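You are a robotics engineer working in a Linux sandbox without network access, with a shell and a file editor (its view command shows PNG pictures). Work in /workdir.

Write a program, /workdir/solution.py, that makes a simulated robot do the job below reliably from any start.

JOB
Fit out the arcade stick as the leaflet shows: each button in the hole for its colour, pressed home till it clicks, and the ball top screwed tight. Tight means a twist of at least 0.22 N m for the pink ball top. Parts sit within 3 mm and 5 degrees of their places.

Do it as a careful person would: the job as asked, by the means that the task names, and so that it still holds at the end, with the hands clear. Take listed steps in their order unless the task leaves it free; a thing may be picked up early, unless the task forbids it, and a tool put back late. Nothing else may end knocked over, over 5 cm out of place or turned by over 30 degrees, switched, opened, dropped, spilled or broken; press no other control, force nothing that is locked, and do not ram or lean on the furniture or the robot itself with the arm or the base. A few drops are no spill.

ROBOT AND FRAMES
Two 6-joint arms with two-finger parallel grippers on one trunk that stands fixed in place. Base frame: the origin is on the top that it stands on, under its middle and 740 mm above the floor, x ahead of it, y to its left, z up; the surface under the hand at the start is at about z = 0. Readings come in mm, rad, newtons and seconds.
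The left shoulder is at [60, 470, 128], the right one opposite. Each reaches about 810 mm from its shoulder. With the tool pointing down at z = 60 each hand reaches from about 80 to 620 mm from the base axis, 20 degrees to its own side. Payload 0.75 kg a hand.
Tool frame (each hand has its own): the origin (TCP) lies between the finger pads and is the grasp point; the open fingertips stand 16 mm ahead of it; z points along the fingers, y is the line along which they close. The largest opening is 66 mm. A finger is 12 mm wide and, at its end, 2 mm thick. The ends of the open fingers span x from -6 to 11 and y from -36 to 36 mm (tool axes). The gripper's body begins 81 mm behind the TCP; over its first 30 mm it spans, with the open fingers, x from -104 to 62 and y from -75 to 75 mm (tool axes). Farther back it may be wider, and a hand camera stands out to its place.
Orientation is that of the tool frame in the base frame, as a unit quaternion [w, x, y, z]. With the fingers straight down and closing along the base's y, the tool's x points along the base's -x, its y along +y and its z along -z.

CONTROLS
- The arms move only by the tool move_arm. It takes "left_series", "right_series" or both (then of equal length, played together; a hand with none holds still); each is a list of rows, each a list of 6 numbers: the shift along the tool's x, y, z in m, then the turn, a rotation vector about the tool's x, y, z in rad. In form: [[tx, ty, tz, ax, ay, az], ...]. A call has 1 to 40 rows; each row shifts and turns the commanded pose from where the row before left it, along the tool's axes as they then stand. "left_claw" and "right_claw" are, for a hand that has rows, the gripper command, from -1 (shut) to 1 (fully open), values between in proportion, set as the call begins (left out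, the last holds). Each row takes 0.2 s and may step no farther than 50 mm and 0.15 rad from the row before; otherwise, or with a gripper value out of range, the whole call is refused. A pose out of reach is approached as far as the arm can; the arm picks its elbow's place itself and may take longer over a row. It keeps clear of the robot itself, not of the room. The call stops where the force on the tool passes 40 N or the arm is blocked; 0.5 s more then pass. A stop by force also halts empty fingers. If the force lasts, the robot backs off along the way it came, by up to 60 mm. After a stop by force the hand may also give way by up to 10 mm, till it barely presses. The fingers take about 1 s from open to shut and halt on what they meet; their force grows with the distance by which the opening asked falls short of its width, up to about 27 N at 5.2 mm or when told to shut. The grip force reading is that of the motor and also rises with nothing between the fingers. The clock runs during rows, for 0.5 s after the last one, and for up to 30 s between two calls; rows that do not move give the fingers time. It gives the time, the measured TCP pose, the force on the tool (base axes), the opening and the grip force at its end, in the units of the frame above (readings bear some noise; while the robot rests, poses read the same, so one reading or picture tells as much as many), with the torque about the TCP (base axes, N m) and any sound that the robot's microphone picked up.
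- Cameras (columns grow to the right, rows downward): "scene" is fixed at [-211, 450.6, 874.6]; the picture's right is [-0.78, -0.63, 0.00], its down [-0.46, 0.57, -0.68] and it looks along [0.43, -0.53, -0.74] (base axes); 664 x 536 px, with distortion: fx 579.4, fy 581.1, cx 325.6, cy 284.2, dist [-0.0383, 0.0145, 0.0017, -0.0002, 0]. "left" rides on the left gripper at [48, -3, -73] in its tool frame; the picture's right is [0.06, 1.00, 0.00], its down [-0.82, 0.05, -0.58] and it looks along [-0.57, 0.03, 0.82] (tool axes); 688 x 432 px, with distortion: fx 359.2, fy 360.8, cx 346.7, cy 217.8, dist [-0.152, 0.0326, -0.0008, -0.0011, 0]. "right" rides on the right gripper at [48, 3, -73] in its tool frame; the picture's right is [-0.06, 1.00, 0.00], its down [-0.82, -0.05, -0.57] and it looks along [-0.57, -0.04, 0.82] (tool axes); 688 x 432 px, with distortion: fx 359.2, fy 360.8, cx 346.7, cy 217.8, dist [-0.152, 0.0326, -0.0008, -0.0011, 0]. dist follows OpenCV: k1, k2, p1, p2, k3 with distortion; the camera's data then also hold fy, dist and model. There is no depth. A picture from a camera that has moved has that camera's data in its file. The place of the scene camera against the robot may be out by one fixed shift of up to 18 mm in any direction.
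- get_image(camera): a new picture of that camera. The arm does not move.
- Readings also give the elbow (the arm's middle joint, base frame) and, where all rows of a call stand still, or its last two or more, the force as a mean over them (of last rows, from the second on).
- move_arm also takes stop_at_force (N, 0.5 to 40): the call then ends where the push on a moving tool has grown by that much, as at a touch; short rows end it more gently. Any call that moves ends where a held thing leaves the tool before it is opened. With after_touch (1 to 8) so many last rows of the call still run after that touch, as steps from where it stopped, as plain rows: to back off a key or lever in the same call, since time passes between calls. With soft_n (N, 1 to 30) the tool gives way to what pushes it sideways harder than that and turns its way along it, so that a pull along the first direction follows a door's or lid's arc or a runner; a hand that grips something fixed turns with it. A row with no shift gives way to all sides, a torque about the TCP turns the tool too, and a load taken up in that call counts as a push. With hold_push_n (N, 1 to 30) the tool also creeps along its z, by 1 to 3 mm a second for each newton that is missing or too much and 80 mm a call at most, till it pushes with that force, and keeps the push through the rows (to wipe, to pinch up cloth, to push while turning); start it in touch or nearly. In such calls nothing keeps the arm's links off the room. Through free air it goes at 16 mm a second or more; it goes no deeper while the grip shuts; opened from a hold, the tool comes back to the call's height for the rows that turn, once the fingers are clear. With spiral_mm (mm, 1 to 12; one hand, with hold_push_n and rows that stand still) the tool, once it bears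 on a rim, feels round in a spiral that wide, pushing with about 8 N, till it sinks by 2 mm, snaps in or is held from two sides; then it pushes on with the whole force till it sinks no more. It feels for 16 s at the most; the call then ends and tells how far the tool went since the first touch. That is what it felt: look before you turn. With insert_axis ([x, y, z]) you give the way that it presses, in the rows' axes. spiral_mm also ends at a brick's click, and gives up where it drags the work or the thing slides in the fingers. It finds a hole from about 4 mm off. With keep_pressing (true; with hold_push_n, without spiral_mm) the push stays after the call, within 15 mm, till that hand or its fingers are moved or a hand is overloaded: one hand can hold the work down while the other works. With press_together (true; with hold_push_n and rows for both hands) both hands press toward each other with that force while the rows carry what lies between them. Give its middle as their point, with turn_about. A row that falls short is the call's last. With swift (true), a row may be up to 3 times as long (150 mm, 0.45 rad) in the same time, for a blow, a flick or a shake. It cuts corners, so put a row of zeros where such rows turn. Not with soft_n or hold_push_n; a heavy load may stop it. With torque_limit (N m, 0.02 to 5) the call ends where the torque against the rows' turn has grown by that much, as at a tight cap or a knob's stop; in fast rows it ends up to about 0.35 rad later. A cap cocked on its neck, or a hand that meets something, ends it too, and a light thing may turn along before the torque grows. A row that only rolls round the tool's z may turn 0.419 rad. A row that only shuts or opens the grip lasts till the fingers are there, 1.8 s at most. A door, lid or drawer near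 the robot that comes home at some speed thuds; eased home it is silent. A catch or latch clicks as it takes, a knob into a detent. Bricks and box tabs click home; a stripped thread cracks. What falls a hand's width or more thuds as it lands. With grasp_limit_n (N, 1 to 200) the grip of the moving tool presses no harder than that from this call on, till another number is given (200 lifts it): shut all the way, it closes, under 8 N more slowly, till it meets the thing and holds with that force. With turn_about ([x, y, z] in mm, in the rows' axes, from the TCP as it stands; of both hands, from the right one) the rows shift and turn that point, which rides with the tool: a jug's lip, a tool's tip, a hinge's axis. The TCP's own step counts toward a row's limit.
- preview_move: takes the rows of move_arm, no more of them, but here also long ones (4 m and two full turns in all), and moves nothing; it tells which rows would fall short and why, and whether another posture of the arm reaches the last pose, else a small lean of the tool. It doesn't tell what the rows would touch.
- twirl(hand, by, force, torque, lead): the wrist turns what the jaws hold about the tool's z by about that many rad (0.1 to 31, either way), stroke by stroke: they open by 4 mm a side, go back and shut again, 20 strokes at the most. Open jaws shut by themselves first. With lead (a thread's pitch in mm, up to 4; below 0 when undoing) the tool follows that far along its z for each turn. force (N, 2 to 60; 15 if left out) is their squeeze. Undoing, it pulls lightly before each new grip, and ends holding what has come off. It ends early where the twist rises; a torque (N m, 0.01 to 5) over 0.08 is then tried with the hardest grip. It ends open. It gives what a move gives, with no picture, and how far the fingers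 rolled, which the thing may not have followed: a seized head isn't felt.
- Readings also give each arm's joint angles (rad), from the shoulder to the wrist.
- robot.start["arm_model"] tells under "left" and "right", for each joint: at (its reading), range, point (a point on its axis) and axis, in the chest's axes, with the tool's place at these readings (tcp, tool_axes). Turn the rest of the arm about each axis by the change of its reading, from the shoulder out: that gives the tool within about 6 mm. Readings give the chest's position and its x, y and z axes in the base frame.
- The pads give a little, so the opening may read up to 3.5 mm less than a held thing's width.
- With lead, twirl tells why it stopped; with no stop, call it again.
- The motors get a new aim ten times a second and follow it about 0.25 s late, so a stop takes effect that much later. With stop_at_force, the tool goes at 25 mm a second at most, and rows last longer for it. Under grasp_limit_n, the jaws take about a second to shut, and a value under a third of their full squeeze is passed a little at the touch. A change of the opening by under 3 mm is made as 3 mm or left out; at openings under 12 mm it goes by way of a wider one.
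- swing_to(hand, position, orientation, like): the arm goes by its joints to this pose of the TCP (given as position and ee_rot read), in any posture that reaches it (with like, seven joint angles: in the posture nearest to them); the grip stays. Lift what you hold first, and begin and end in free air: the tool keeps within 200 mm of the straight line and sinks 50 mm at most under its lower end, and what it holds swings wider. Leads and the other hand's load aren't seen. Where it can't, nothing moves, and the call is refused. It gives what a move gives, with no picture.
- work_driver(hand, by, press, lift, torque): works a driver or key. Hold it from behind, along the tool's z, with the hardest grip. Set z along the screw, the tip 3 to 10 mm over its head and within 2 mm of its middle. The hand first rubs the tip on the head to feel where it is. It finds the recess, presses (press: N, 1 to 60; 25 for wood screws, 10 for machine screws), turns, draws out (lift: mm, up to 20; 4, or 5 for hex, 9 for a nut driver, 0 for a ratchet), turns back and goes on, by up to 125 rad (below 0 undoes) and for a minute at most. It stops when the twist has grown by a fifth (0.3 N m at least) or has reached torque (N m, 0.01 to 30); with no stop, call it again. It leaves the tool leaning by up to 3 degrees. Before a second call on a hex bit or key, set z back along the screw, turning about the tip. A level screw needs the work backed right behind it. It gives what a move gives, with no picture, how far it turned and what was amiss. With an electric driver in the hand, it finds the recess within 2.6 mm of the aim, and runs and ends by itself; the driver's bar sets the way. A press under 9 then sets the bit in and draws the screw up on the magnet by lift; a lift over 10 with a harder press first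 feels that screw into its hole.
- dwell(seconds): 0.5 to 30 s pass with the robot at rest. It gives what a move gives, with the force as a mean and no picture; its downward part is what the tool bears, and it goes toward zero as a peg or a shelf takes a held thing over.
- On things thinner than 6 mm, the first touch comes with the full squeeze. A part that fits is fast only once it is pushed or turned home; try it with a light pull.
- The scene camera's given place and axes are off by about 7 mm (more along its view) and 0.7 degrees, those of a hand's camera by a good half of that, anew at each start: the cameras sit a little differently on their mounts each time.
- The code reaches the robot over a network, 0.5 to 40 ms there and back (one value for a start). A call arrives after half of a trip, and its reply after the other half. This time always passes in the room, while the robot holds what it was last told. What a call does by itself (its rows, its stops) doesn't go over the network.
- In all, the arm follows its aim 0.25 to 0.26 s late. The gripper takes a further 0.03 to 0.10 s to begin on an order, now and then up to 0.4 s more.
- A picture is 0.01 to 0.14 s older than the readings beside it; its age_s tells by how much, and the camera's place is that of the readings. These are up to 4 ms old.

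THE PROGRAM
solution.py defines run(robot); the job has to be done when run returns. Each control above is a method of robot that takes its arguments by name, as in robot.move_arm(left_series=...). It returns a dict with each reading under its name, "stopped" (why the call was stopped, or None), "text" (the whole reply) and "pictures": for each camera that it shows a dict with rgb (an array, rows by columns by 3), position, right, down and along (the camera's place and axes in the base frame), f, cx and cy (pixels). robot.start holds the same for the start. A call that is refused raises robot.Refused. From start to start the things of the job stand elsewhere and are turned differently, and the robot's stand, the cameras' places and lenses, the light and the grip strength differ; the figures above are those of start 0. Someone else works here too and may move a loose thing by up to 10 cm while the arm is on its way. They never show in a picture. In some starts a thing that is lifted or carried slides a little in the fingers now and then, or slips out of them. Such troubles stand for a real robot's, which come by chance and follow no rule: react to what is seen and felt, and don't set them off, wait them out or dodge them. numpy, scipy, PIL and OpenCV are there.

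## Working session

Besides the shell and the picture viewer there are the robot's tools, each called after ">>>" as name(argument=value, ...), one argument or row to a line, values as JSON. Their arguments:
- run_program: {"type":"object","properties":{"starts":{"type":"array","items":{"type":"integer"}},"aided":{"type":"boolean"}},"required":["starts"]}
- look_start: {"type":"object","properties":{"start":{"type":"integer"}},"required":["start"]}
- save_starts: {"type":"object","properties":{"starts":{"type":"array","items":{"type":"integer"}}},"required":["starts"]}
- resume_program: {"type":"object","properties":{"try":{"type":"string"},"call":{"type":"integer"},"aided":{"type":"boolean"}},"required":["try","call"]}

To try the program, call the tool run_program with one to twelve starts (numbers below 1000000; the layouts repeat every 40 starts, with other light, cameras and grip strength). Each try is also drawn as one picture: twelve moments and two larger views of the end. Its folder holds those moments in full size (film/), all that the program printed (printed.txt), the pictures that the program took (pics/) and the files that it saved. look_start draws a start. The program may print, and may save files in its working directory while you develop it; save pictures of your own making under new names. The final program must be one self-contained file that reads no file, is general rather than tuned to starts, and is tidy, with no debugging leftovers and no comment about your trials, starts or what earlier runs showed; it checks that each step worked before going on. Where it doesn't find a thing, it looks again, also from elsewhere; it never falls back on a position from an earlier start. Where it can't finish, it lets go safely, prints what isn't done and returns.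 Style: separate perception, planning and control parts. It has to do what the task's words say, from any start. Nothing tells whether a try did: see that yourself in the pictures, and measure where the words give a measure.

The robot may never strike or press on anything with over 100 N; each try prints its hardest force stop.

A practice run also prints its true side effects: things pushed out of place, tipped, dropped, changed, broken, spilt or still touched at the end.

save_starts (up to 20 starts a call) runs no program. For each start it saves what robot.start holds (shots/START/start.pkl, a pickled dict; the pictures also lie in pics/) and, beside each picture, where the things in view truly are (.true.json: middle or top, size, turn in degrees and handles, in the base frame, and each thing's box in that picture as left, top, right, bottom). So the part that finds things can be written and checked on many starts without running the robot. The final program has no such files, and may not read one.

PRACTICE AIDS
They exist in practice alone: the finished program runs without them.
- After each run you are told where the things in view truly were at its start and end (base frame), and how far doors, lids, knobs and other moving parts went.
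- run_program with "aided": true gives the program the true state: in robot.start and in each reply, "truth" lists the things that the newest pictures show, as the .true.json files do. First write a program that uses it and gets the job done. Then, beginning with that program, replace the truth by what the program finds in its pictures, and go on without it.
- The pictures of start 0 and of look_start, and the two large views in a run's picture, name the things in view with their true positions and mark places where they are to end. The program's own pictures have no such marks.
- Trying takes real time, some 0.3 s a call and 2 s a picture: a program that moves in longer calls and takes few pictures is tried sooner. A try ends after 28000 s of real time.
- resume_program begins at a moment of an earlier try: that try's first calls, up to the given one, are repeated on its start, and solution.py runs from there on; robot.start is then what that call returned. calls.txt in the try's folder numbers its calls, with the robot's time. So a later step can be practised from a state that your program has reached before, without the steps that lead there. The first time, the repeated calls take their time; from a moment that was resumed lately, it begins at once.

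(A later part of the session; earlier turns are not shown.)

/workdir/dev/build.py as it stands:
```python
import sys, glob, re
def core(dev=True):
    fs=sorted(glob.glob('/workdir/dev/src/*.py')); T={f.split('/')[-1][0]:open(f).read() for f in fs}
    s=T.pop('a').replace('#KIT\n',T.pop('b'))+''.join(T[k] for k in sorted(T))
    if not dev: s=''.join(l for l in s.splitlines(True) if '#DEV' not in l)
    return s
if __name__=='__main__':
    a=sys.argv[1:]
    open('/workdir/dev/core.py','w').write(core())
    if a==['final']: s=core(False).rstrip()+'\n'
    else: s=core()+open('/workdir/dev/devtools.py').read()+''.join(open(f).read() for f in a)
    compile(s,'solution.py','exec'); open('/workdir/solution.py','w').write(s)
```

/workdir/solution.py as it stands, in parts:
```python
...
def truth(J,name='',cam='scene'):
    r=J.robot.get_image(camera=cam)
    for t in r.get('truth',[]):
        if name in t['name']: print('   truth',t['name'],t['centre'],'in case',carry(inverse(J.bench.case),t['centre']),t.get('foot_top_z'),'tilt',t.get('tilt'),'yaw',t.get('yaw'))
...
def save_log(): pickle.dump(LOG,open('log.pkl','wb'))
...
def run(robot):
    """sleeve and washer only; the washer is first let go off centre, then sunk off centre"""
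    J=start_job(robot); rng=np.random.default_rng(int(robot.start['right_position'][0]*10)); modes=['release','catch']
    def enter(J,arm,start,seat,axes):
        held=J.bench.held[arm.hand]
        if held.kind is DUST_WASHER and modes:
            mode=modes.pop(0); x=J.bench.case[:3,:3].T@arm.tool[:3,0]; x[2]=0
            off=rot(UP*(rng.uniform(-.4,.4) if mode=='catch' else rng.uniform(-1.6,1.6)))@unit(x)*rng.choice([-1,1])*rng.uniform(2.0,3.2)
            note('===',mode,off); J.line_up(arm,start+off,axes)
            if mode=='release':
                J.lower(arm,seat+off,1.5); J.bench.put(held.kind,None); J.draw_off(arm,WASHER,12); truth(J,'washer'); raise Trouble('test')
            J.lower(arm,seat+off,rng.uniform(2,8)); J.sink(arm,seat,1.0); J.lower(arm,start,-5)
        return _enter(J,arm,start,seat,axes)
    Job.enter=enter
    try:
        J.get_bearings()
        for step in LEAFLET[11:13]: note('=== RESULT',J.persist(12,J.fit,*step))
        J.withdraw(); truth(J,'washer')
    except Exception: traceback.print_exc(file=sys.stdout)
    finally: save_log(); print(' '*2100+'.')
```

```bash
cd /workdir && for s in 205 196 198 204 177; do echo "== $s"; sed -n '/=== release/,$p' runs/043_start$s/printed.txt | grep -v -E "line up|missed by|^ +\.$|ROUTE|gripped|ways|down \[" | sed -E 's/\([0-9]+, [0-9]+\).*//; s/in case.*tilt/tilt/' | cut -c1-165; done
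```

```text
== 205
[46 97s] === release [ 2.    1.88 -0.  ]
   truth dust washer [269.0, 12.0, 77.0] tilt 44 yaw -124.0
Trouble: test
[55 107s] fitted dust washer q 0.20 colour 0.62 None
[57 110s] fitted dust washer q 0.24 colour 1.00 None
[59 115s] fitted dust washer q 0.20 colour 0.50 None
   truth dust washer [269.0, 12.0, 77.0] tilt 44 yaw -124.0
[64 125s] toppled? [dust washer [267.8  13.8  76.7] q0.88 FALLEN? 43 axis [ 0.11 -0.68  0.73]]
Trouble: the dust washer is not in its place
[70 143s] examined dust washer [267.8  14.1  76.3] q0.92 FALLEN 41 axis [ 0.1  -0.65  0.75]
   truth dust washer [269.0, 12.0, 77.0] tilt 44 yaw -124.0
[73 153s] over fallen dust washer [268.7  13.9  76. ] q0.94 FALLEN 42 axis [ 0.11 -0.67  0.74] moved [ 0.9  -0.15 -0.29] tool z [-0.01  0.17 -0.98] q [ 1.19  0.73  0
[75 157s] again [ 0.29 -1.18 -0.25]
[80 167s] set down dust washer [329.7  21.3  62.2] q1.00 60.52310005775206 [-1.25 -0.29  1.35]
[84 173s] hover dust washer [328.6  21.9  53.3] q1.00 moved [-1.19  0.55 -0.65]
[89 182s] carried in hand [ 3.74  0.06 15.85] [0.07 0.49] q 1.00 gap 34.3
[93 187s] === catch [-2.3 -1.8  0. ]
[111 212s] set down dust washer [331.2  21.6  54.9] q1.00 54.716002548950854 [-0.26  0.39  0.48]
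[115 216s] hover dust washer [331.1  21.2  53.2] q1.00 moved [-0.05 -0.41 -0.84]
[120 226s] carried in hand [ 3.54  0.07 16.24] [-0.38  0.2 ] q 0.99 gap 34.3
[133 247s] sunk [ 0.99 -0.34 -5.7 ] tilt 0.5 in hand [ 3.46  0.05 16.54] [-0.52  0.2 ] q 0.85 
[137 251s] fitted dust washer q 0.90 colour 0.75 (array([ 0.86, -0.01, -0.43]), np.float64(0.1))
[137 251s] === RESULT None
   truth dust washer [269.0, 12.0, 55.0] tilt 0 yaw -89.0
== 196
[52 111s] === release [1.59 1.31 0.  ]
   truth dust washer [124.0, -58.0, 77.0] tilt 44 yaw -121.0
Trouble: test
[74 137s] fitted dust washer q 0.24 colour 0.38 None
[77 148s] fitted dust washer q 0.29 colour 1.00 None
[79 153s] fitted dust washer q 0.76 colour 1.00 (array([-0.03,  0.28, 21.96]), np.float64(4.5))
   truth dust washer [124.0, -58.0, 77.0] tilt 44 yaw -121.0
[84 160s] toppled? [dust washer [125.5 -59.5  75.9] q0.94 FALLEN? 16 axis [-0.19 -0.2   0.96]]
Trouble: the dust washer is not in its place
[90 178s] examined dust washer [125.9 -58.8  74.6] q0.93 FALLEN 43 axis [ 0.51 -0.46  0.72]
   truth dust washer [124.0, -58.0, 77.0] tilt 44 yaw -121.0
[93 186s] over fallen dust washer [125.1 -59.3  75.6] q0.87 FALLEN 44 axis [ 0.53 -0.45  0.72] moved [-0.79 -0.43  1.04] tool z [-0.5   0.41 -0.77] q [ 1.05  0.16  1
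[95 190s] again [-0.81 -0.47 -0.89]
[100 200s] set down dust washer [ 122.1 -118.3   57.2] q1.00 56.15117768359441 [0.8  0.38 0.21]
[104 205s] hover dust washer [ 122.2 -117.9   53.1] q0.99 moved [ 0.21  0.43 -0.9 ]
[109 213s] carried in hand [ 8.83 -0.37 16.32] [-0.15  0.4 ] q 0.97 gap 34.4
[113 219s] === catch [-0.7   2.33 -0.  ]
[121 233s] sunk [-0.71  2.   -2.91] tilt 30.1 in hand [ 9.41 -0.12 12.6 ] [-29.37  -0.95] q 0.71 
Trouble: the dust washer has tipped in the fingers
[125 242s] set down dust washer [ 120.9 -118.2   56.2] q1.00 55.67513065989581 [-0.12  0.7   1.06]
[129 247s] hover dust washer [ 119.4 -119.8   53.1] q1.00 moved [-1.49 -1.71 -0.94]
[134 255s] carried in hand [ 4.32 -0.14 16.23] [-0.36  0.77] q 0.97 gap 34.0
[144 272s] sunk [ 0.57  1.02 -5.64] tilt 0.2 in hand [ 4.36 -0.06 16.17] [-0.45  0.96] q 0.88 
[148 276s] fitted dust washer q 0.85 colour 0.88 (array([ 0.29,  0.95, -0.49]), np.float64(0.0))
[148 276s] === RESULT None
   truth dust washer [123.0, -57.0, 55.0] tilt 0 yaw -166.0
== 198
[59 126s] === release [ 2.62 -1.29  0.  ]
   truth dust washer [315.0, -94.0, 77.0] tilt 43 yaw -116.0
Trouble: test
[70 137s] fitted dust washer q 0.37 colour 0.88 None
[73 147s] fitted dust washer q 0.25 colour 1.00 None
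[75 151s] fitted dust washer q 0.54 colour 1.00 None
   truth dust washer [315.0, -94.0, 77.0] tilt 43 yaw -116.0
[80 160s] toppled? [dust washer [310.  -94.7  76.4] q0.93 FALLEN? 33 axis [-0.11 -0.54  0.84]]
Trouble: the dust washer is not in its place
[86 179s] examined dust washer [309.3 -95.6  75.7] q0.91 FALLEN 40 axis [-0.51  0.39  0.77]
   truth dust washer [315.0, -94.0, 77.0] tilt 43 yaw -116.0
[89 186s] over fallen dust washer [308.9 -94.8  75.8] q0.94 FALLEN 41 axis [-0.53  0.39  0.75] moved [-0.41  0.81  0.11] tool z [ 0.54 -0.36 -0.77] q [ 1.32  0.5   1
[95 199s] set down dust washer [ 247.3 -139.9   57.5] q1.00 56.335773445555645 [ 0.52 -0.38  0.41]
[99 203s] hover dust washer [ 247.7 -140.5   53.4] q1.00 moved [ 0.41 -0.49 -0.63]
[104 212s] carried in hand [ 4.94 -0.02 16.72] [0.29 0.34] q 1.00 gap 34.0
[108 217s] === catch [-0.17 -2.83 -0.  ]
[115 229s] sunk [ 0.12 -4.31 -0.18] tilt 1.6 in hand [ 5.04 -0.   16.34] [-1.66  0.01] q 0.99 
[121 240s] sunk [ 0.15  1.16 -6.58] tilt 0.6 in hand [ 5.17  0.01 16.06] [-2.36  0.27] q 0.86 
[125 244s] fitted dust washer q 0.86 colour 0.75 (array([ 0.08, -0.3 , -0.41]), np.float64(0.0))
[125 244s] === RESULT None
   truth dust washer [316.0, -95.0, 55.0] tilt 0 yaw 169.0
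== 204
[75 158s] === release [ 2.05 -1.71 -0.  ]
   truth dust washer [311.0, -142.0, 77.0] tilt 44 yaw -144.0
Trouble: test
[84 167s] fitted dust washer q 0.26 colour 0.75 None
[86 170s] fitted dust washer q 0.27 colour 1.00 None
[88 175s] fitted dust washer q 0.32 colour 0.75 None
   truth dust washer [311.0, -142.0, 77.0] tilt 44 yaw -144.0
[93 185s] toppled? [dust washer [ 310.8 -138.7   75.5] q0.90 FALLEN? 42 axis [0.65 0.21 0.74]]
Trouble: the dust washer is not in its place
[99 204s] examined dust washer [ 309.5 -138.    77.3] q0.90 FALLEN 39 axis [0.58 0.24 0.77]
   truth dust washer [311.0, -142.0, 77.0] tilt 44 yaw -144.0
[102 213s] over fallen dust washer [ 311.7 -138.4   75.4] q0.94 FALLEN 42 axis [0.64 0.22 0.74] moved [ 2.16 -0.44 -2.03] tool z [-0.46 -0.2  -0.87] q [0.81 0.67 1.0
[104 218s] again [-0.52  0.2   0.72]
[109 228s] set down dust washer [ 247.7 -138.2   58.8] q1.00 57.82022720740269 [-0.28 -0.06  0.56]
[113 232s] hover dust washer [ 248.7 -138.9   53. ] q1.00 moved [ 1.   -0.66 -1.02]
[118 242s] carried in hand [ 4.25 -0.12 16.65] [0.07 0.17] q 0.96 gap 35.8
[122 248s] === catch [ 2.8  -1.04 -0.  ]
[129 260s] sunk [ 3.87 -1.21 -0.2 ] tilt 3.4 in hand [ 4.35 -0.14 16.21] [-3.27  1.98] q 0.93 
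[134 269s] sunk [-1.09 -0.57 -5.81] tilt 0.6 in hand [ 4.45 -0.11 16.09] [-3.63  1.94] q 0.84 
[138 274s] fitted dust washer q 0.83 colour 0.75 (array([ 0.6, -1. , -0.7]), np.float64(0.1))
[138 274s] === RESULT None
   truth dust washer [310.0, -142.0, 55.0] tilt 0 yaw -105.0
== 177
[53 109s] === release [ 1.58 -2.71 -0.  ]
   truth dust washer [248.0, -65.0, 77.0] tilt 45 yaw -102.0
Trouble: test
[62 118s] fitted dust washer q 0.27 colour 0.62 None
[65 128s] fitted dust washer q 0.76 colour 1.00 (array([-0.4 ,  0.14, 21.99]), np.float64(14.8))
[67 132s] fitted dust washer q 0.63 colour 1.00 (array([ 0.59, -0.5 , 21.24]), np.float64(16.3))
   truth dust washer [248.0, -65.0, 77.0] tilt 45 yaw -102.0
[72 142s] toppled? [dust washer [244.4 -65.4  76.1] q0.94 FALLEN? 46 axis [ 0.7  -0.19  0.69]]
Trouble: the dust washer is not in its place
[78 160s] examined dust washer [244.4 -65.6  75.8] q0.90 FALLEN 43 axis [-0.51 -0.46  0.73]
   truth dust washer [248.0, -65.0, 77.0] tilt 45 yaw -102.0
[81 170s] over fallen dust washer [245.7 -65.1  75.6] q0.88 FALLEN 43 axis [-0.52 -0.46  0.72] moved [ 1.26  0.47 -0.23] tool z [ 0.45  0.46 -0.77] q [ 1.31 -0.03  2
[83 174s] again [-0.43 -0.23 -0.37]
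[88 183s] set down dust washer [ 308.7 -110.    57.1] q1.00 55.46325593326014 [-0.2   0.31  0.04]
[92 187s] hover dust washer [ 308.  -109.5   53.2] q1.00 moved [-0.57  0.55 -0.8 ]
[97 196s] carried in hand [ 3.87 -0.08 16.47] [-0.23  0.08] q 0.96 gap 33.8
[101 201s] === catch [-2.29  1.44 -0.  ]
[109 215s] sunk [-3.31  2.3  -0.64] tilt 3.5 in hand [ 3.94 -0.05 16.27] [-4.31 -0.31] q 0.94 
[114 224s] sunk [ 0.05  0.55 -5.63] tilt 4.8 in hand [ 3.78 -0.3  15.6 ] [-1.57  3.56] q 0.77 
[118 228s] fitted dust washer q 0.87 colour 0.75 (array([-0.17,  0.65, -0.45]), np.float64(0.0))
[118 228s] === RESULT None
   truth dust washer [250.0, -64.0, 55.0] tilt 0 yaw -92.0
```

```bash
cd /workdir && sed -n '/=== catch/,/^\[133/p' runs/043_start205/printed.txt | cut -c1-170; grep -h "^Trouble" runs/0{29,31,33,40,41,42}_*/printed.txt | sed -E 's/(small )?(red|green|blue|yellow|white|orange) button/BUTTON/' | sort | uniq -c | sort -rn
```

```text
[93 187s] === catch [-2.3 -1.8  0. ]
[97 193s] line up [-0.48 -0.12  1.13] tilt 3.6 in hand [ 3.49  0.12 15.84] [ 2.93 -1.27] q 0.87 (264, 277)
[99 195s] line up [0.37 0.07 1.31] tilt 6.6 in hand [ 3.62 -0.19 15.24] [3.86 5.18] q 0.84 (263, 274)
[101 197s] line up [-0.42  0.86  1.28] tilt 9.2 in hand [ 3.83  0.25 15.26] [ 1.33 -3.47] q 0.88 (245, 256)
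[103 200s] line up [-0.22  0.46 -0.06] tilt 8.2 in hand [ 3.8  -0.2  15.01] [2.39 4.77] q 0.81 (270, 281)
[105 202s] line up [0.36 0.61 0.81] tilt 9.4 in hand [ 3.81  0.29 15.09] [ 2.36 -4.45] q 0.87 (254, 265)
[107 205s] line up [ 0.19 -0.75 -1.34] tilt 5.3 in hand [ 3.71  0.02 16.06] [0.19 0.33] q 0.96 (285, 294)
Trouble: the dust washer does not line up
[109 209s] to lay down [ 3.83  0.05 15.7 ] [-0.01  0.01 -1.  ] q 1.00 tool z [ 0.  0. -1.] q [ 1.05  0.66  0.96 -0.02  1.51 -0.01] (147, 148)
[111 212s] set down dust washer [331.2  21.6  54.9] q1.00 54.716002548950854 [-0.26  0.39  0.48]
[113 215s] ROUTE dust washer None left 0.0 None
[115 216s] hover dust washer [331.1  21.2  53.2] q1.00 moved [-0.05 -0.41 -0.84]
[117 222s] down [ 0.7   1.03 -3.18]
[118 223s] gripped 34.3
[120 226s] carried in hand [ 3.54  0.07 16.24] [-0.38  0.2 ] q 0.99 gap 34.3
[124 232s] line up [-0.21 -1.05  0.11] tilt 0.2 in hand [ 3.52  0.06 16.23] [-0.32  0.23] q 0.99 (265, 276)
[127 237s]   missed by [-0.59  1.55 -1.02]
[129 239s] line up [ 1.46 -0.07  0.52] tilt 0.3 in hand [ 3.62  0.02 16.06] [-0.5   0.34] q 0.94 (263, 274)
[131 241s] line up [ 0.24 -0.6   1.18] tilt 0.2 in hand [ 3.73  0.   15.77] [-0.94  0.4 ] q 0.94 (265, 273)
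[133 247s] sunk [ 0.99 -0.34 -5.7 ] tilt 0.5 in hand [ 3.46  0.05 16.54] [-0.52  0.2 ] q 0.85 (280, 291) [-2.1  4.9  0.5]
     15 Trouble: the BUTTON is not where it was
     13 Trouble: the ball top does not go in
     12 Trouble: the ball top does not come tight
      3 Trouble: the shaft sleeve is not where it was
      3 Trouble: the fingers missed the BUTTON
      3 Trouble: the fingers did not get down beside the BUTTON
      2 Trouble: the right arm was stopped: stopped in row 15 (right hand): the force on the tool passed its limit at 50 N (the readings are from after the stop); the commanded pose is now the measured one
      2 Trouble: the fingers did not get down beside the shaft sleeve
      2 Trouble: the BUTTON does not go in
      1 Trouble: the right arm was stopped: stopped in row 8 (right hand): the force on the tool passed its limit at 40 N (the readings are from after the stop); the commanded pose is now the measured one
      1 Trouble: the right arm was stopped: stopped in row 4 (right hand): the force on the tool passed its limit at 40 N (the readings are from after the stop); the commanded pose is now the measured one
      1 Trouble: the right arm was stopped: stopped in row 4 (right hand): the arm was blocked; the commanded pose is now the measured one
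      1 Trouble: the right arm was stopped: stopped in row 39 (right hand): the force on the tool passed its limit at 44 N (the readings are from after the stop); the commanded pose is now the measured one
      1 Trouble: the right arm was stopped: stopped in row 3 (right hand): the force on the tool passed its limit at 48 N (the readings are from after the stop); the commanded pose is now the measured one
      1 Trouble: the right arm was stopped: stopped in row 3 (right hand): the force on the tool passed its limit at 47 N (the readings are from after the stop); the commanded pose is now the measured one
      1 Trouble: the right arm was stopped: stopped in row 3 (right hand): the force on the tool passed its limit at 43 N (the readings are from after the stop); the commanded pose is now the measured one
      1 Trouble: the right arm was stopped: stopped in row 15 (right hand): the force on the tool passed its limit at 53 N (the readings are from after the stop); the commanded pose is now the measured one
      1 Trouble: the right arm was stopped: stopped in row 15 (right hand): the force on the tool passed its limit at 51 N (the readings are from after the stop); the commanded pose is now the measured one
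      1 Trouble: the right arm was stopped: stopped in row 15 (right hand): the force on the tool passed its limit at 46 N (the readings are from after the stop); the commanded pose is now the measured one
      1 Trouble: the right arm was stopped: stopped in row 14 (right hand): the held thing left the tool; the commanded pose is now the measured one
      1 Trouble: the right arm was stopped: stopped in row 14 (right hand): the force on the tool passed its limit at 50 N (the readings are from after the stop); the commanded pose is now the measured one
      1 Trouble: the right arm was stopped: stopped in row 13 (right hand): the force on the tool passed its limit at 40 N (the readings are from after the stop); the commanded pose is now the measured one
      1 Trouble: the part does not show in the fingers
      1 Trouble: the dust washer is not where it was
      1 Trouble: the dust washer is not in its place
      1 Trouble: the dust washer does not go in
      1 Trouble: the BUTTON is not in its place
      1 Trouble: the BUTTON does not line up
```

```bash
cd /workdir && python3 dev/build.py final && python3 dev/lint.py && cp solution.py dev/final_044.py && rm -rf dev/src_044 && cp -r dev/src dev/src_044 && sed -i "s/print(' '\*2100+'.')/pass/" dev/e10.py && cat > dev/e10.py <<'E'
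_run=run
def run(robot):
    import contextlib, io
    out=io.StringIO()
    with contextlib.redirect_stdout(out):
        try:
            _run(robot); truth(JOB[0])
        except Exception: traceback.print_exc(file=sys.stdout)
    save_log(); open('log.txt','w').write(out.getvalue())
    print('\n'.join(l[:110] for l in out.getvalue().split('\n') if l.startswith(('Trouble','Done','Not done','Traceback'))))
E
grep -n "printed.txt" dev/*.py dev/*.sh | cut -c1-120; python3 dev/build.py dev/e10.py
```

```text
2333 lines; long: []
unused ['run']
unknown set()
dev/col.py:8:    R=Run(d.split('/')[-1]); txt=open(d+'/printed.txt').read()
dev/fm.py:11:    L=open(d+'/printed.txt').read().split('\n')
dev/ph.py:13:    txt=open(R.dir+'/printed.txt').read(); ns=[]
dev/ph3.py:14:    txt=open(R.dir+'/printed.txt').read(); out=[]
dev/sm.py:4:    L=open(d+'/printed.txt').read().split('\n'); print('==',d.split('/')[-1])
dev/st.py:7:    for l in open(d+'/printed.txt').read().split('\n')+['] ROUTE end x left 0.0 x']:
dev/rs.sh:3:grep -vE "^\s*$|survey|\] cal |\] case |truth (white button tray|teal)|\] down|\] again|holes \[|\] ways|\] 
dev/rt.sh:3:grep -E "DROPPED|SLIPPED|Trouble|Not done|Done|examined|set down|to lay down|over fallen|toppled\? \[.+\]|tr
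```

>>> run_program(
  starts=[198,203,205,207,208,209,210,211,212,213,214,215],
)

```text
start 198: the program ran to its end; ended at 756 s after 422 calls; force stops 0; side effects: none; picture: runs/044_start198/film.png
truly, at the start (base frame, mm): arcade stick case middle [233.0, -74.0, 44.0], turned 160.0 degrees; shaft sleeve middle [303.0, 144.0, 17.0], turned -94.0 degrees; dust washer middle [308.0, 218.0, 17.0], turned -94.0 degrees; red arcade button middle [300.0, -355.0, 18.0], turned -90.0 degrees; yellow arcade button middle [225.0, -280.0, 18.0], turned -90.0 degrees; green arcade button middle [375.0, -355.0, 18.0], turned -90.0 degrees; blue arcade button middle [225.0, -430.0, 18.0], turned -90.0 degrees; yellow arcade button middle [300.0, -430.0, 18.0], turned -90.0 degrees; blue arcade button middle [375.0, -280.0, 18.0], turned -90.0 degrees; red arcade button middle [225.0, -355.0, 18.0], turned -90.0 degrees; green arcade button middle [300.0, -280.0, 18.0], turned -90.0 degrees; small white button middle [208.0, 225.0, 18.0], turned -94.0 degrees; small orange button middle [203.0, 150.0, 18.0], turned -94.0 degrees; small white button middle [213.0, 299.0, 18.0], turned -94.0 degrees; pink ball top middle [313.0, 293.0, 20.0], turned -94.0 degrees; white button tray middle [315.0, -360.0, 6.0], turned -90.0 degrees
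truly, at the end (base frame, mm): arcade stick case middle [233.0, -75.0, 44.0], turned 160.0 degrees; shaft sleeve middle [316.0, -97.0, 66.0], turned -116.0 degrees; dust washer middle [317.0, -98.0, 55.0], turned -115.0 degrees; red arcade button middle [186.0, -25.0, 48.0], turned -40.0 degrees; yellow arcade button middle [260.0, -38.0, 48.0], turned -75.0 degrees; green arcade button middle [153.0, -6.0, 48.0], turned -30.0 degrees; blue arcade button middle [140.0, -43.0, 48.0], turned -21.0 degrees; yellow arcade button middle [207.0, -75.0, 48.0], turned -32.0 degrees; blue arcade button middle [220.0, -37.0, 48.0], turned -54.0 degrees; red arcade button middle [246.0, -75.0, 48.0], turned -58.0 degrees; green arcade button middle [172.0, -62.0, 48.0], turned -54.0 degrees; small white button middle [187.0, -129.0, 48.0], turned -113.0 degrees; small orange button middle [152.0, -116.0, 48.0], turned -111.0 degrees; small white button middle [118.0, -103.0, 48.0], turned -127.0 degrees; pink ball top middle [316.0, -97.0, 95.0], turned -177.0 degrees; white button tray middle [315.0, -360.0, 6.0], turned -90.0 degrees
Done: all buttons have clicked home and the ball top is tight.

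start 203: the program ran to its end; ended at 753 s after 417 calls; force stops 0; side effects: none; picture: runs/044_start203/film.png
truly, at the start (base frame, mm): arcade stick case middle [281.0, -64.0, 44.0], turned -96.0 degrees; shaft sleeve middle [323.0, 162.0, 17.0], turned -94.0 degrees; dust washer middle [328.0, 237.0, 17.0], turned -94.0 degrees; red arcade button middle [300.0, -355.0, 18.0], turned -90.0 degrees; yellow arcade button middle [225.0, -280.0, 18.0], turned -90.0 degrees; green arcade button middle [375.0, -355.0, 18.0], turned -90.0 degrees; blue arcade button middle [225.0, -430.0, 18.0], turned -90.0 degrees; yellow arcade button middle [300.0, -430.0, 18.0], turned -90.0 degrees; blue arcade button middle [375.0, -280.0, 18.0], turned -90.0 degrees; red arcade button middle [225.0, -355.0, 18.0], turned -90.0 degrees; green arcade button middle [300.0, -280.0, 18.0], turned -90.0 degrees; small white button middle [228.0, 243.0, 18.0], turned -94.0 degrees; small orange button middle [223.0, 168.0, 18.0], turned -94.0 degrees; small white button middle [233.0, 318.0, 18.0], turned -94.0 degrees; pink ball top middle [333.0, 312.0, 20.0], turned -94.0 degrees; white button tray middle [315.0, -360.0, 6.0], turned -90.0 degrees
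truly, at the end (base frame, mm): arcade stick case middle [280.0, -64.0, 44.0], turned -95.0 degrees; shaft sleeve middle [280.0, 22.0, 66.0], turned -107.0 degrees; dust washer middle [281.0, 21.0, 55.0], turned -117.0 degrees; red arcade button middle [277.0, -51.0, 48.0], turned -56.0 degrees; yellow arcade button middle [287.0, -90.0, 48.0], turned -82.0 degrees; green arcade button middle [233.0, -159.0, 48.0], turned -48.0 degrees; blue arcade button middle [273.0, -163.0, 48.0], turned -45.0 degrees; yellow arcade button middle [238.0, -48.0, 48.0], turned -34.0 degrees; blue arcade button middle [247.0, -86.0, 48.0], turned -60.0 degrees; red arcade button middle [244.0, -123.0, 48.0], turned -61.0 degrees; green arcade button middle [283.0, -126.0, 48.0], turned -67.0 degrees; small white button middle [337.0, -169.0, 48.0], turned -110.0 degrees; small orange button middle [340.0, -132.0, 48.0], turned -95.0 degrees; small white button middle [344.0, -95.0, 48.0], turned -114.0 degrees; pink ball top middle [280.0, 22.0, 95.0], turned -171.0 degrees; white button tray middle [315.0, -360.0, 6.0], turned -90.0 degrees
Done: all buttons have clicked home and the ball top is tight.

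start 205: the program ran to its end; ended at 788 s after 451 calls; force stops 0; side effects: none; picture: runs/044_start205/film.png
truly, at the start (base frame, mm): arcade stick case middle [278.0, -72.0, 44.0], turned -89.0 degrees; shaft sleeve middle [351.0, 175.0, 17.0], turned -85.0 degrees; dust washer middle [344.0, 250.0, 17.0], turned -85.0 degrees; red arcade button middle [355.0, -408.0, 18.0], turned 76.0 degrees; yellow arcade button middle [225.0, -280.0, 18.0], turned -90.0 degrees; green arcade button middle [375.0, -355.0, 18.0], turned -90.0 degrees; blue arcade button middle [225.0, -430.0, 18.0], turned -90.0 degrees; yellow arcade button middle [300.0, -430.0, 18.0], turned -90.0 degrees; blue arcade button middle [375.0, -280.0, 18.0], turned -90.0 degrees; red arcade button middle [225.0, -355.0, 18.0], turned -90.0 degrees; green arcade button middle [300.0, -280.0, 18.0], turned -90.0 degrees; small white button middle [245.0, 241.0, 18.0], turned -85.0 degrees; small orange button middle [251.0, 167.0, 18.0], turned -85.0 degrees; small white button middle [239.0, 316.0, 18.0], turned -85.0 degrees; pink ball top middle [338.0, 324.0, 20.0], turned -85.0 degrees; white button tray middle [315.0, -360.0, 6.0], turned -90.0 degrees
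truly, at the end (base frame, mm): arcade stick case middle [278.0, -71.0, 44.0], turned -89.0 degrees; shaft sleeve middle [268.0, 13.0, 66.0], turned -104.0 degrees; dust washer middle [268.0, 13.0, 55.0], turned -113.0 degrees; red arcade button middle [273.0, -59.0, 48.0], turned 116.0 degrees; yellow arcade button middle [233.0, -60.0, 48.0], turned -73.0 degrees; green arcade button middle [287.0, -133.0, 48.0], turned -52.0 degrees; blue arcade button middle [247.0, -97.0, 48.0], turned -38.0 degrees; yellow arcade button middle [287.0, -96.0, 48.0], turned -43.0 degrees; blue arcade button middle [281.0, -170.0, 48.0], turned -70.0 degrees; red arcade button middle [247.0, -134.0, 48.0], turned -63.0 degrees; green arcade button middle [241.0, -171.0, 48.0], turned -66.0 degrees; small white button middle [345.0, -169.0, 48.0], turned -103.0 degrees; small orange button middle [344.0, -132.0, 48.0], turned -119.0 degrees; small white button middle [344.0, -95.0, 48.0], turned -112.0 degrees; pink ball top middle [268.0, 14.0, 95.0], turned -163.0 degrees; white button tray middle [315.0, -360.0, 6.0], turned -90.0 degrees
Done: all buttons have clicked home and the ball top is tight.

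start 207: the program ran to its end; ended at 739 s after 421 calls; force stops 0; side effects: none; picture: runs/044_start207/film.png
truly, at the start (base frame, mm): arcade stick case middle [233.0, -31.0, 44.0], turned -7.0 degrees; shaft sleeve middle [346.0, 167.0, 17.0], turned -88.0 degrees; red arcade button middle [268.0, -329.0, 18.0], turned -2.0 degrees; yellow arcade button middle [217.0, -273.0, 18.0], turned -88.0 degrees; green arcade button middle [369.0, -343.0, 18.0], turned -88.0 degrees; blue arcade button middle [221.0, -423.0, 18.0], turned -88.0 degrees; yellow arcade button middle [296.0, -420.0, 18.0], turned -88.0 degrees; blue arcade button middle [366.0, -268.0, 18.0], turned -88.0 degrees; red arcade button middle [219.0, -348.0, 18.0], turned -88.0 degrees; green arcade button middle [292.0, -271.0, 18.0], turned -88.0 degrees; small white button middle [244.0, 239.0, 18.0], turned -88.0 degrees; small orange button middle [246.0, 164.0, 18.0], turned -88.0 degrees; pink ball top middle [342.0, 317.0, 20.0], turned -88.0 degrees; white button tray middle [309.0, -350.0, 6.0], turned -88.0 degrees; purple t-shirt middle [592.0, 438.0, 44.0], its own corners (two of the hem, then the upper outer ends) [[498.0, 430.0, 3.0], [602.0, 456.0, 2.0], [511.0, 309.0, 12.0], [523.0, 497.0, 1.0]], the middle of its top edge [702.0, 406.0, 5.0], 12% lying open; teal lever tray middle [304.0, 240.0, 11.0], turned -88.0 degrees
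truly, at the end (base frame, mm): arcade stick case middle [232.0, -30.0, 44.0], turned -8.0 degrees; shaft sleeve middle [147.0, -27.0, 66.0], turned -141.0 degrees; dust washer middle [147.0, -27.0, 55.0], turned -147.0 degrees; red arcade button middle [289.0, -69.0, 48.0], turned 25.0 degrees; yellow arcade button middle [258.0, -25.0, 48.0], turned -77.0 degrees; green arcade button middle [295.0, -30.0, 48.0], turned -49.0 degrees; blue arcade button middle [253.0, -64.0, 48.0], turned -38.0 degrees; yellow arcade button middle [214.0, -72.0, 48.0], turned -34.0 degrees; blue arcade button middle [331.0, -42.0, 48.0], turned -67.0 degrees; red arcade button middle [220.0, -33.0, 48.0], turned -55.0 degrees; green arcade button middle [325.0, -81.0, 48.0], turned -69.0 degrees; small white button middle [339.0, 22.0, 48.0], turned -90.0 degrees; small orange button middle [303.0, 27.0, 48.0], turned -92.0 degrees; small white button middle [266.0, 32.0, 48.0], turned -124.0 degrees; pink ball top middle [147.0, -27.0, 95.0], turned 168.0 degrees; white button tray middle [309.0, -350.0, 6.0], turned -88.0 degrees
Trouble: the dust washer has tipped in the fingers
Done: all buttons have clicked home and the ball top is tight.

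start 208: the program ran to its end; ended at 750 s after 409 calls; force stops 0; side effects: none; picture: runs/044_start208/film.png
truly, at the start (base frame, mm): arcade stick case middle [241.0, -62.0, 44.0], turned -167.0 degrees; shaft sleeve middle [311.0, 158.0, 17.0], turned -100.0 degrees; dust washer middle [324.0, 232.0, 17.0], turned -100.0 degrees; red arcade button middle [306.0, -335.0, 18.0], turned 111.0 degrees; yellow arcade button middle [225.0, -280.0, 18.0], turned -90.0 degrees; green arcade button middle [375.0, -355.0, 18.0], turned -90.0 degrees; blue arcade button middle [225.0, -430.0, 18.0], turned -90.0 degrees; yellow arcade button middle [300.0, -430.0, 18.0], turned -90.0 degrees; blue arcade button middle [375.0, -280.0, 18.0], turned -90.0 degrees; red arcade button middle [225.0, -355.0, 18.0], turned -90.0 degrees; green arcade button middle [300.0, -280.0, 18.0], turned -90.0 degrees; small white button middle [226.0, 250.0, 18.0], turned -100.0 degrees; small orange button middle [213.0, 176.0, 18.0], turned -100.0 degrees; small white button middle [239.0, 324.0, 18.0], turned -100.0 degrees; pink ball top middle [338.0, 306.0, 20.0], turned -100.0 degrees; purple t-shirt middle [592.0, 438.0, 44.0], its own corners (two of the hem, then the upper outer ends) [[498.0, 430.0, 3.0], [602.0, 456.0, 2.0], [511.0, 309.0, 12.0], [523.0, 497.0, 1.0]], the middle of its top edge [702.0, 406.0, 5.0], 12% lying open
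truly, at the end (base frame, mm): arcade stick case middle [241.0, -62.0, 44.0], turned -168.0 degrees; shaft sleeve middle [322.0, -36.0, 66.0], turned -122.0 degrees; dust washer middle [322.0, -37.0, 55.0], turned -124.0 degrees; red arcade button middle [174.0, -45.0, 48.0], turned 129.0 degrees; yellow arcade button middle [218.0, -76.0, 48.0], turned -74.0 degrees; green arcade button middle [182.0, -84.0, 48.0], turned -39.0 degrees; blue arcade button middle [210.0, -37.0, 48.0], turned -30.0 degrees; yellow arcade button middle [243.0, -17.0, 48.0], turned -33.0 degrees; blue arcade button middle [145.0, -85.0, 48.0], turned -44.0 degrees; red arcade button middle [252.0, -56.0, 48.0], turned -61.0 degrees; green arcade button middle [136.0, -46.0, 48.0], turned -45.0 degrees; small white button middle [230.0, -132.0, 48.0], turned -121.0 degrees; small orange button middle [194.0, -140.0, 48.0], turned -113.0 degrees; small white button middle [158.0, -148.0, 48.0], turned -139.0 degrees; pink ball top middle [322.0, -37.0, 95.0], turned -168.0 degrees; white button tray middle [315.0, -360.0, 6.0], turned -90.0 degrees
Done: all buttons have clicked home and the ball top is tight.

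start 209: the program ran to its end; ended at 829 s after 448 calls; force stops 0; side effects: none; picture: runs/044_start209/film.png
truly, at the start (base frame, mm): arcade stick case middle [259.0, -119.0, 44.0], turned -167.0 degrees; shaft sleeve middle [330.0, 121.0, 17.0], turned -77.0 degrees; dust washer middle [314.0, 194.0, 17.0], turned -77.0 degrees; red arcade button middle [294.0, -420.0, 18.0], turned -89.0 degrees; yellow arcade button middle [218.0, -346.0, 18.0], turned -89.0 degrees; green arcade button middle [369.0, -419.0, 18.0], turned -89.0 degrees; blue arcade button middle [220.0, -496.0, 18.0], turned -89.0 degrees; yellow arcade button middle [295.0, -495.0, 18.0], turned -89.0 degrees; blue arcade button middle [368.0, -344.0, 18.0], turned -89.0 degrees; red arcade button middle [219.0, -421.0, 18.0], turned -89.0 degrees; green arcade button middle [293.0, -345.0, 18.0], turned -89.0 degrees; small white button middle [216.0, 172.0, 18.0], turned -77.0 degrees; small orange button middle [233.0, 99.0, 18.0], turned -77.0 degrees; small white button middle [200.0, 245.0, 18.0], turned -77.0 degrees; pink ball top middle [297.0, 267.0, 20.0], turned -77.0 degrees; white button tray middle [309.0, -425.0, 6.0], turned -89.0 degrees
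truly, at the end (base frame, mm): arcade stick case middle [259.0, -122.0, 44.0], turned -168.0 degrees; shaft sleeve middle [340.0, -98.0, 66.0], turned -89.0 degrees; dust washer middle [340.0, -98.0, 55.0], turned -106.0 degrees; red arcade button middle [269.0, -116.0, 48.0], turned -43.0 degrees; yellow arcade button middle [236.0, -136.0, 48.0], turned -68.0 degrees; green arcade button middle [200.0, -144.0, 48.0], turned -34.0 degrees; blue arcade button middle [162.0, -145.0, 48.0], turned -6.0 degrees; yellow arcade button middle [261.0, -77.0, 48.0], turned -18.0 degrees; blue arcade button middle [228.0, -97.0, 48.0], turned -46.0 degrees; red arcade button middle [192.0, -105.0, 48.0], turned -32.0 degrees; green arcade button middle [154.0, -106.0, 48.0], turned -44.0 degrees; small white button middle [248.0, -192.0, 48.0], turned -114.0 degrees; small orange button middle [211.0, -200.0, 48.0], turned -87.0 degrees; small white button middle [175.0, -207.0, 48.0], turned -105.0 degrees; pink ball top middle [340.0, -97.0, 95.0], turned -160.0 degrees; white button tray middle [309.0, -425.0, 6.0], turned -89.0 degrees
Done: all buttons have clicked home and the ball top is tight.

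start 210: the program ran to its end; ended at 869 s after 481 calls; force stops 0; side effects: none; picture: runs/044_start210/film.png
truly, at the start (base frame, mm): arcade stick case middle [258.0, -161.0, 44.0], turned 152.0 degrees; shaft sleeve middle [350.0, 74.0, 17.0], turned -85.0 degrees; dust washer middle [344.0, 148.0, 17.0], turned -85.0 degrees; red arcade button middle [287.0, -454.0, 18.0], turned 91.0 degrees; yellow arcade button middle [225.0, -380.0, 18.0], turned -90.0 degrees; green arcade button middle [375.0, -455.0, 18.0], turned -90.0 degrees; blue arcade button middle [225.0, -530.0, 18.0], turned -90.0 degrees; yellow arcade button middle [300.0, -530.0, 18.0], turned -90.0 degrees; blue arcade button middle [375.0, -380.0, 18.0], turned -90.0 degrees; red arcade button middle [225.0, -455.0, 18.0], turned -90.0 degrees; green arcade button middle [300.0, -380.0, 18.0], turned -90.0 degrees; small white button middle [244.0, 140.0, 18.0], turned -85.0 degrees; small orange button middle [250.0, 66.0, 18.0], turned -85.0 degrees; small white button middle [238.0, 215.0, 18.0], turned -85.0 degrees; pink ball top middle [338.0, 223.0, 20.0], turned -85.0 degrees; white button tray middle [315.0, -460.0, 6.0], turned -90.0 degrees
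truly, at the end (base frame, mm): arcade stick case middle [258.0, -164.0, 44.0], turned 151.0 degrees; shaft sleeve middle [336.0, -199.0, 66.0], turned -126.0 degrees; dust washer middle [336.0, -198.0, 55.0], turned -114.0 degrees; red arcade button middle [270.0, -166.0, 48.0], turned 134.0 degrees; yellow arcade button middle [290.0, -131.0, 48.0], turned -63.0 degrees; green arcade button middle [190.0, -83.0, 48.0], turned -20.0 degrees; blue arcade button middle [170.0, -118.0, 48.0], turned 5.0 degrees; yellow arcade button middle [232.0, -160.0, 48.0], turned -18.0 degrees; blue arcade button middle [251.0, -125.0, 48.0], turned -42.0 degrees; red arcade button middle [219.0, -107.0, 48.0], turned -29.0 degrees; green arcade button middle [199.0, -142.0, 48.0], turned -42.0 degrees; small white button middle [204.0, -210.0, 48.0], turned -108.0 degrees; small orange button middle [172.0, -192.0, 48.0], turned -88.0 degrees; small white button middle [139.0, -174.0, 48.0], turned -97.0 degrees; pink ball top middle [336.0, -198.0, 95.0], turned -174.0 degrees; white button tray middle [315.0, -460.0, 6.0], turned -90.0 degrees
Trouble: the dust washer does not line up
Done: all buttons have clicked home and the ball top is tight.

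start 211: the program ran to its end; ended at 752 s after 434 calls; force stops 0; side effects: none; picture: runs/044_start211/film.png
truly, at the start (base frame, mm): arcade stick case middle [278.0, -47.0, 44.0], turned 2.0 degrees; shaft sleeve middle [311.0, 184.0, 17.0], turned -97.0 degrees; dust washer middle [321.0, 258.0, 17.0], turned -97.0 degrees; red arcade button middle [294.0, -372.0, 18.0], turned -87.0 degrees; yellow arcade button middle [216.0, -301.0, 18.0], turned -87.0 degrees; green arcade button middle [369.0, -368.0, 18.0], turned -87.0 degrees; blue arcade button middle [223.0, -450.0, 18.0], turned -87.0 degrees; yellow arcade button middle [298.0, -447.0, 18.0], turned -87.0 degrees; blue arcade button middle [366.0, -294.0, 18.0], turned -87.0 degrees; red arcade button middle [220.0, -376.0, 18.0], turned -87.0 degrees; green arcade button middle [291.0, -297.0, 18.0], turned -87.0 degrees; small white button middle [221.0, 271.0, 18.0], turned -97.0 degrees; small orange button middle [212.0, 197.0, 18.0], turned -97.0 degrees; small white button middle [231.0, 346.0, 18.0], turned -97.0 degrees; pink ball top middle [330.0, 333.0, 20.0], turned -97.0 degrees; white button tray middle [310.0, -376.0, 6.0], turned -87.0 degrees
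truly, at the end (base frame, mm): arcade stick case middle [278.0, -47.0, 44.0], turned 2.0 degrees; shaft sleeve middle [193.0, -58.0, 66.0], turned -147.0 degrees; dust washer middle [193.0, -58.0, 55.0], turned -144.0 degrees; red arcade button middle [341.0, -75.0, 48.0], turned -55.0 degrees; yellow arcade button middle [267.0, -91.0, 48.0], turned -76.0 degrees; green arcade button middle [339.0, -35.0, 48.0], turned -44.0 degrees; blue arcade button middle [304.0, -77.0, 48.0], turned -38.0 degrees; yellow arcade button middle [302.0, -37.0, 48.0], turned -32.0 degrees; blue arcade button middle [377.0, -41.0, 48.0], turned -69.0 degrees; red arcade button middle [266.0, -51.0, 48.0], turned -58.0 degrees; green arcade button middle [378.0, -81.0, 48.0], turned -72.0 degrees; small white button middle [300.0, 20.0, 48.0], turned -109.0 degrees; small orange button middle [337.0, 22.0, 48.0], turned -92.0 degrees; small white button middle [374.0, 23.0, 48.0], turned -112.0 degrees; pink ball top middle [193.0, -58.0, 95.0], turned 143.0 degrees; white button tray middle [310.0, -376.0, 6.0], turned -87.0 degrees
Done: all buttons have clicked home and the ball top is tight.

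start 212: the program ran to its end; ended at 724 s after 401 calls; force stops 0; side effects: none; picture: runs/044_start212/film.png
truly, at the start (base frame, mm): arcade stick case middle [271.0, -62.0, 44.0], turned -7.0 degrees; shaft sleeve middle [340.0, 165.0, 17.0], turned -85.0 degrees; dust washer middle [333.0, 240.0, 17.0], turned -85.0 degrees; red arcade button middle [294.0, -371.0, 18.0], turned -89.0 degrees; yellow arcade button middle [219.0, -296.0, 18.0], turned -89.0 degrees; green arcade button middle [369.0, -370.0, 18.0], turned -89.0 degrees; blue arcade button middle [220.0, -446.0, 18.0], turned -89.0 degrees; yellow arcade button middle [295.0, -446.0, 18.0], turned -89.0 degrees; blue arcade button middle [369.0, -295.0, 18.0], turned -89.0 degrees; red arcade button middle [219.0, -371.0, 18.0], turned -89.0 degrees; green arcade button middle [294.0, -296.0, 18.0], turned -89.0 degrees; small white button middle [233.0, 231.0, 18.0], turned -85.0 degrees; small orange button middle [240.0, 157.0, 18.0], turned -85.0 degrees; small white button middle [227.0, 306.0, 18.0], turned -85.0 degrees; pink ball top middle [326.0, 315.0, 20.0], turned -85.0 degrees; white button tray middle [310.0, -375.0, 6.0], turned -89.0 degrees
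truly, at the end (base frame, mm): arcade stick case middle [270.0, -62.0, 44.0], turned -6.0 degrees; shaft sleeve middle [185.0, -62.0, 66.0], turned -124.0 degrees; dust washer middle [186.0, -62.0, 55.0], turned -123.0 degrees; red arcade button middle [329.0, -100.0, 48.0], turned -58.0 degrees; yellow arcade button middle [254.0, -105.0, 48.0], turned -77.0 degrees; green arcade button middle [333.0, -60.0, 48.0], turned -38.0 degrees; blue arcade button middle [369.0, -71.0, 48.0], turned -48.0 degrees; yellow arcade button middle [296.0, -56.0, 48.0], turned -37.0 degrees; blue arcade button middle [292.0, -96.0, 48.0], turned -63.0 degrees; red arcade button middle [258.0, -65.0, 48.0], turned -60.0 degrees; green arcade button middle [365.0, -111.0, 48.0], turned -61.0 degrees; small white button middle [376.0, -7.0, 48.0], turned -90.0 degrees; small orange button middle [339.0, -3.0, 48.0], turned -85.0 degrees; small white button middle [302.0, 1.0, 48.0], turned -101.0 degrees; pink ball top middle [185.0, -61.0, 95.0], turned -172.0 degrees; white button tray middle [309.0, -375.0, 6.0], turned -89.0 degrees
Done: all buttons have clicked home and the ball top is tight.

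start 213: the program ran to its end; ended at 763 s after 413 calls; force stops 0; side effects: none; picture: runs/044_start213/film.png
truly, at the start (base frame, mm): arcade stick case middle [251.0, -55.0, 44.0], turned 161.0 degrees; shaft sleeve middle [344.0, 158.0, 17.0], turned -89.0 degrees; dust washer middle [342.0, 233.0, 17.0], turned -89.0 degrees; red arcade button middle [300.0, -355.0, 18.0], turned -90.0 degrees; yellow arcade button middle [225.0, -280.0, 18.0], turned -90.0 degrees; green arcade button middle [375.0, -355.0, 18.0], turned -90.0 degrees; blue arcade button middle [225.0, -430.0, 18.0], turned -90.0 degrees; yellow arcade button middle [300.0, -430.0, 18.0], turned -90.0 degrees; blue arcade button middle [375.0, -280.0, 18.0], turned -90.0 degrees; red arcade button middle [225.0, -355.0, 18.0], turned -90.0 degrees; green arcade button middle [300.0, -280.0, 18.0], turned -90.0 degrees; small white button middle [242.0, 231.0, 18.0], turned -89.0 degrees; small orange button middle [244.0, 156.0, 18.0], turned -89.0 degrees; small white button middle [241.0, 306.0, 18.0], turned -89.0 degrees; pink ball top middle [341.0, 308.0, 20.0], turned -89.0 degrees; purple t-shirt middle [592.0, 438.0, 44.0], its own corners (two of the hem, then the upper outer ends) [[498.0, 430.0, 3.0], [602.0, 456.0, 2.0], [511.0, 309.0, 12.0], [523.0, 497.0, 1.0]], the middle of its top edge [702.0, 406.0, 5.0], 12% lying open
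truly, at the end (base frame, mm): arcade stick case middle [252.0, -57.0, 44.0], turned 160.0 degrees; shaft sleeve middle [334.0, -78.0, 66.0], turned -121.0 degrees; dust washer middle [334.0, -78.0, 55.0], turned -115.0 degrees; red arcade button middle [265.0, -57.0, 48.0], turned -54.0 degrees; yellow arcade button middle [278.0, -20.0, 48.0], turned -76.0 degrees; green arcade button middle [172.0, 12.0, 48.0], turned -33.0 degrees; blue arcade button middle [158.0, -25.0, 48.0], turned -27.0 degrees; yellow arcade button middle [225.0, -57.0, 48.0], turned -33.0 degrees; blue arcade button middle [239.0, -20.0, 48.0], turned -79.0 degrees; red arcade button middle [204.0, -7.0, 48.0], turned -51.0 degrees; green arcade button middle [191.0, -45.0, 48.0], turned -51.0 degrees; small white button middle [136.0, -86.0, 48.0], turned -119.0 degrees; small orange button middle [171.0, -98.0, 48.0], turned -113.0 degrees; small white button middle [206.0, -111.0, 48.0], turned -126.0 degrees; pink ball top middle [335.0, -78.0, 95.0], turned -164.0 degrees; white button tray middle [315.0, -360.0, 6.0], turned -90.0 degrees
Trouble: the blue button is not where it was
Done: all buttons have clicked home and the ball top is tight.

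start 214: the program ran to its end; ended at 790 s after 430 calls; force stops 0; side effects: none; picture: runs/044_start214/film.png
truly, at the start (base frame, mm): arcade stick case middle [239.0, -107.0, 44.0], turned 98.0 degrees; shaft sleeve middle [336.0, 134.0, 17.0], turned -88.0 degrees; dust washer middle [334.0, 209.0, 17.0], turned -88.0 degrees; red arcade button middle [300.0, -405.0, 18.0], turned -90.0 degrees; yellow arcade button middle [225.0, -330.0, 18.0], turned -90.0 degrees; green arcade button middle [375.0, -405.0, 18.0], turned -90.0 degrees; blue arcade button middle [225.0, -480.0, 18.0], turned -90.0 degrees; yellow arcade button middle [300.0, -480.0, 18.0], turned -90.0 degrees; blue arcade button middle [375.0, -330.0, 18.0], turned -90.0 degrees; red arcade button middle [225.0, -405.0, 18.0], turned -90.0 degrees; green arcade button middle [300.0, -330.0, 18.0], turned -90.0 degrees; small white button middle [234.0, 206.0, 18.0], turned -88.0 degrees; small orange button middle [236.0, 131.0, 18.0], turned -88.0 degrees; small white button middle [232.0, 281.0, 18.0], turned -88.0 degrees; pink ball top middle [332.0, 284.0, 20.0], turned -88.0 degrees; white button tray middle [315.0, -410.0, 6.0], turned -90.0 degrees
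truly, at the end (base frame, mm): arcade stick case middle [236.0, -110.0, 44.0], turned 96.0 degrees; shaft sleeve middle [253.0, -193.0, 66.0], turned -155.0 degrees; dust washer middle [253.0, -193.0, 55.0], turned -150.0 degrees; red arcade button middle [241.0, -121.0, 48.0], turned -42.0 degrees; yellow arcade button middle [224.0, -86.0, 48.0], turned -61.0 degrees; green arcade button middle [263.0, -7.0, 48.0], turned -37.0 degrees; blue arcade button middle [264.0, -82.0, 48.0], turned -23.0 degrees; yellow arcade button middle [281.0, -117.0, 48.0], turned -30.0 degrees; blue arcade button middle [224.0, -11.0, 48.0], turned -45.0 degrees; red arcade button middle [260.0, -45.0, 48.0], turned -48.0 degrees; green arcade button middle [220.0, -49.0, 48.0], turned -56.0 degrees; small white button middle [168.0, -92.0, 48.0], turned -117.0 degrees; small orange button middle [164.0, -55.0, 48.0], turned -111.0 degrees; small white button middle [160.0, -18.0, 48.0], turned -117.0 degrees; pink ball top middle [253.0, -193.0, 95.0], turned 163.0 degrees; white button tray middle [315.0, -410.0, 6.0], turned -90.0 degrees
Done: all buttons have clicked home and the ball top is tight.

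start 215: the program ran to its end; ended at 786 s after 444 calls; force stops 0; side effects: none; picture: runs/044_start215/film.png
truly, at the start (base frame, mm): arcade stick case middle [279.0, -71.0, 44.0], turned -90.0 degrees; shaft sleeve middle [339.0, 181.0, 17.0], turned -90.0 degrees; dust washer middle [339.0, 256.0, 17.0], turned -90.0 degrees; red arcade button middle [278.0, -379.0, 18.0], turned 103.0 degrees; yellow arcade button middle [225.0, -280.0, 18.0], turned -90.0 degrees; green arcade button middle [375.0, -355.0, 18.0], turned -90.0 degrees; blue arcade button middle [225.0, -430.0, 18.0], turned -90.0 degrees; yellow arcade button middle [300.0, -430.0, 18.0], turned -90.0 degrees; blue arcade button middle [375.0, -280.0, 18.0], turned -90.0 degrees; red arcade button middle [225.0, -355.0, 18.0], turned -90.0 degrees; green arcade button middle [300.0, -280.0, 18.0], turned -90.0 degrees; small white button middle [239.0, 256.0, 18.0], turned -90.0 degrees; small orange button middle [239.0, 181.0, 18.0], turned -90.0 degrees; small white button middle [239.0, 331.0, 18.0], turned -90.0 degrees; pink ball top middle [339.0, 331.0, 20.0], turned -90.0 degrees; white button tray middle [315.0, -360.0, 6.0], turned -90.0 degrees
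truly, at the end (base frame, mm): arcade stick case middle [278.0, -70.0, 44.0], turned -89.0 degrees; shaft sleeve middle [269.0, 15.0, 66.0], turned -87.0 degrees; dust washer middle [269.0, 14.0, 55.0], turned -132.0 degrees; red arcade button middle [274.0, -58.0, 48.0], turned -171.0 degrees; yellow arcade button middle [288.0, -95.0, 48.0], turned -78.0 degrees; green arcade button middle [242.0, -169.0, 48.0], turned -50.0 degrees; blue arcade button middle [282.0, -169.0, 48.0], turned -48.0 degrees; yellow arcade button middle [234.0, -58.0, 48.0], turned -34.0 degrees; blue arcade button middle [248.0, -95.0, 48.0], turned -57.0 degrees; red arcade button middle [248.0, -132.0, 48.0], turned -61.0 degrees; green arcade button middle [288.0, -132.0, 48.0], turned -69.0 degrees; small white button middle [346.0, -168.0, 48.0], turned -117.0 degrees; small orange button middle [345.0, -131.0, 48.0], turned -99.0 degrees; small white button middle [345.0, -94.0, 48.0], turned -115.0 degrees; pink ball top middle [269.0, 15.0, 95.0], turned -165.0 degrees; white button tray middle [315.0, -360.0, 6.0], turned -90.0 degrees
Trouble: the dust washer has tipped in the fingers
Done: all buttons have clicked home and the ball top is tight.
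```

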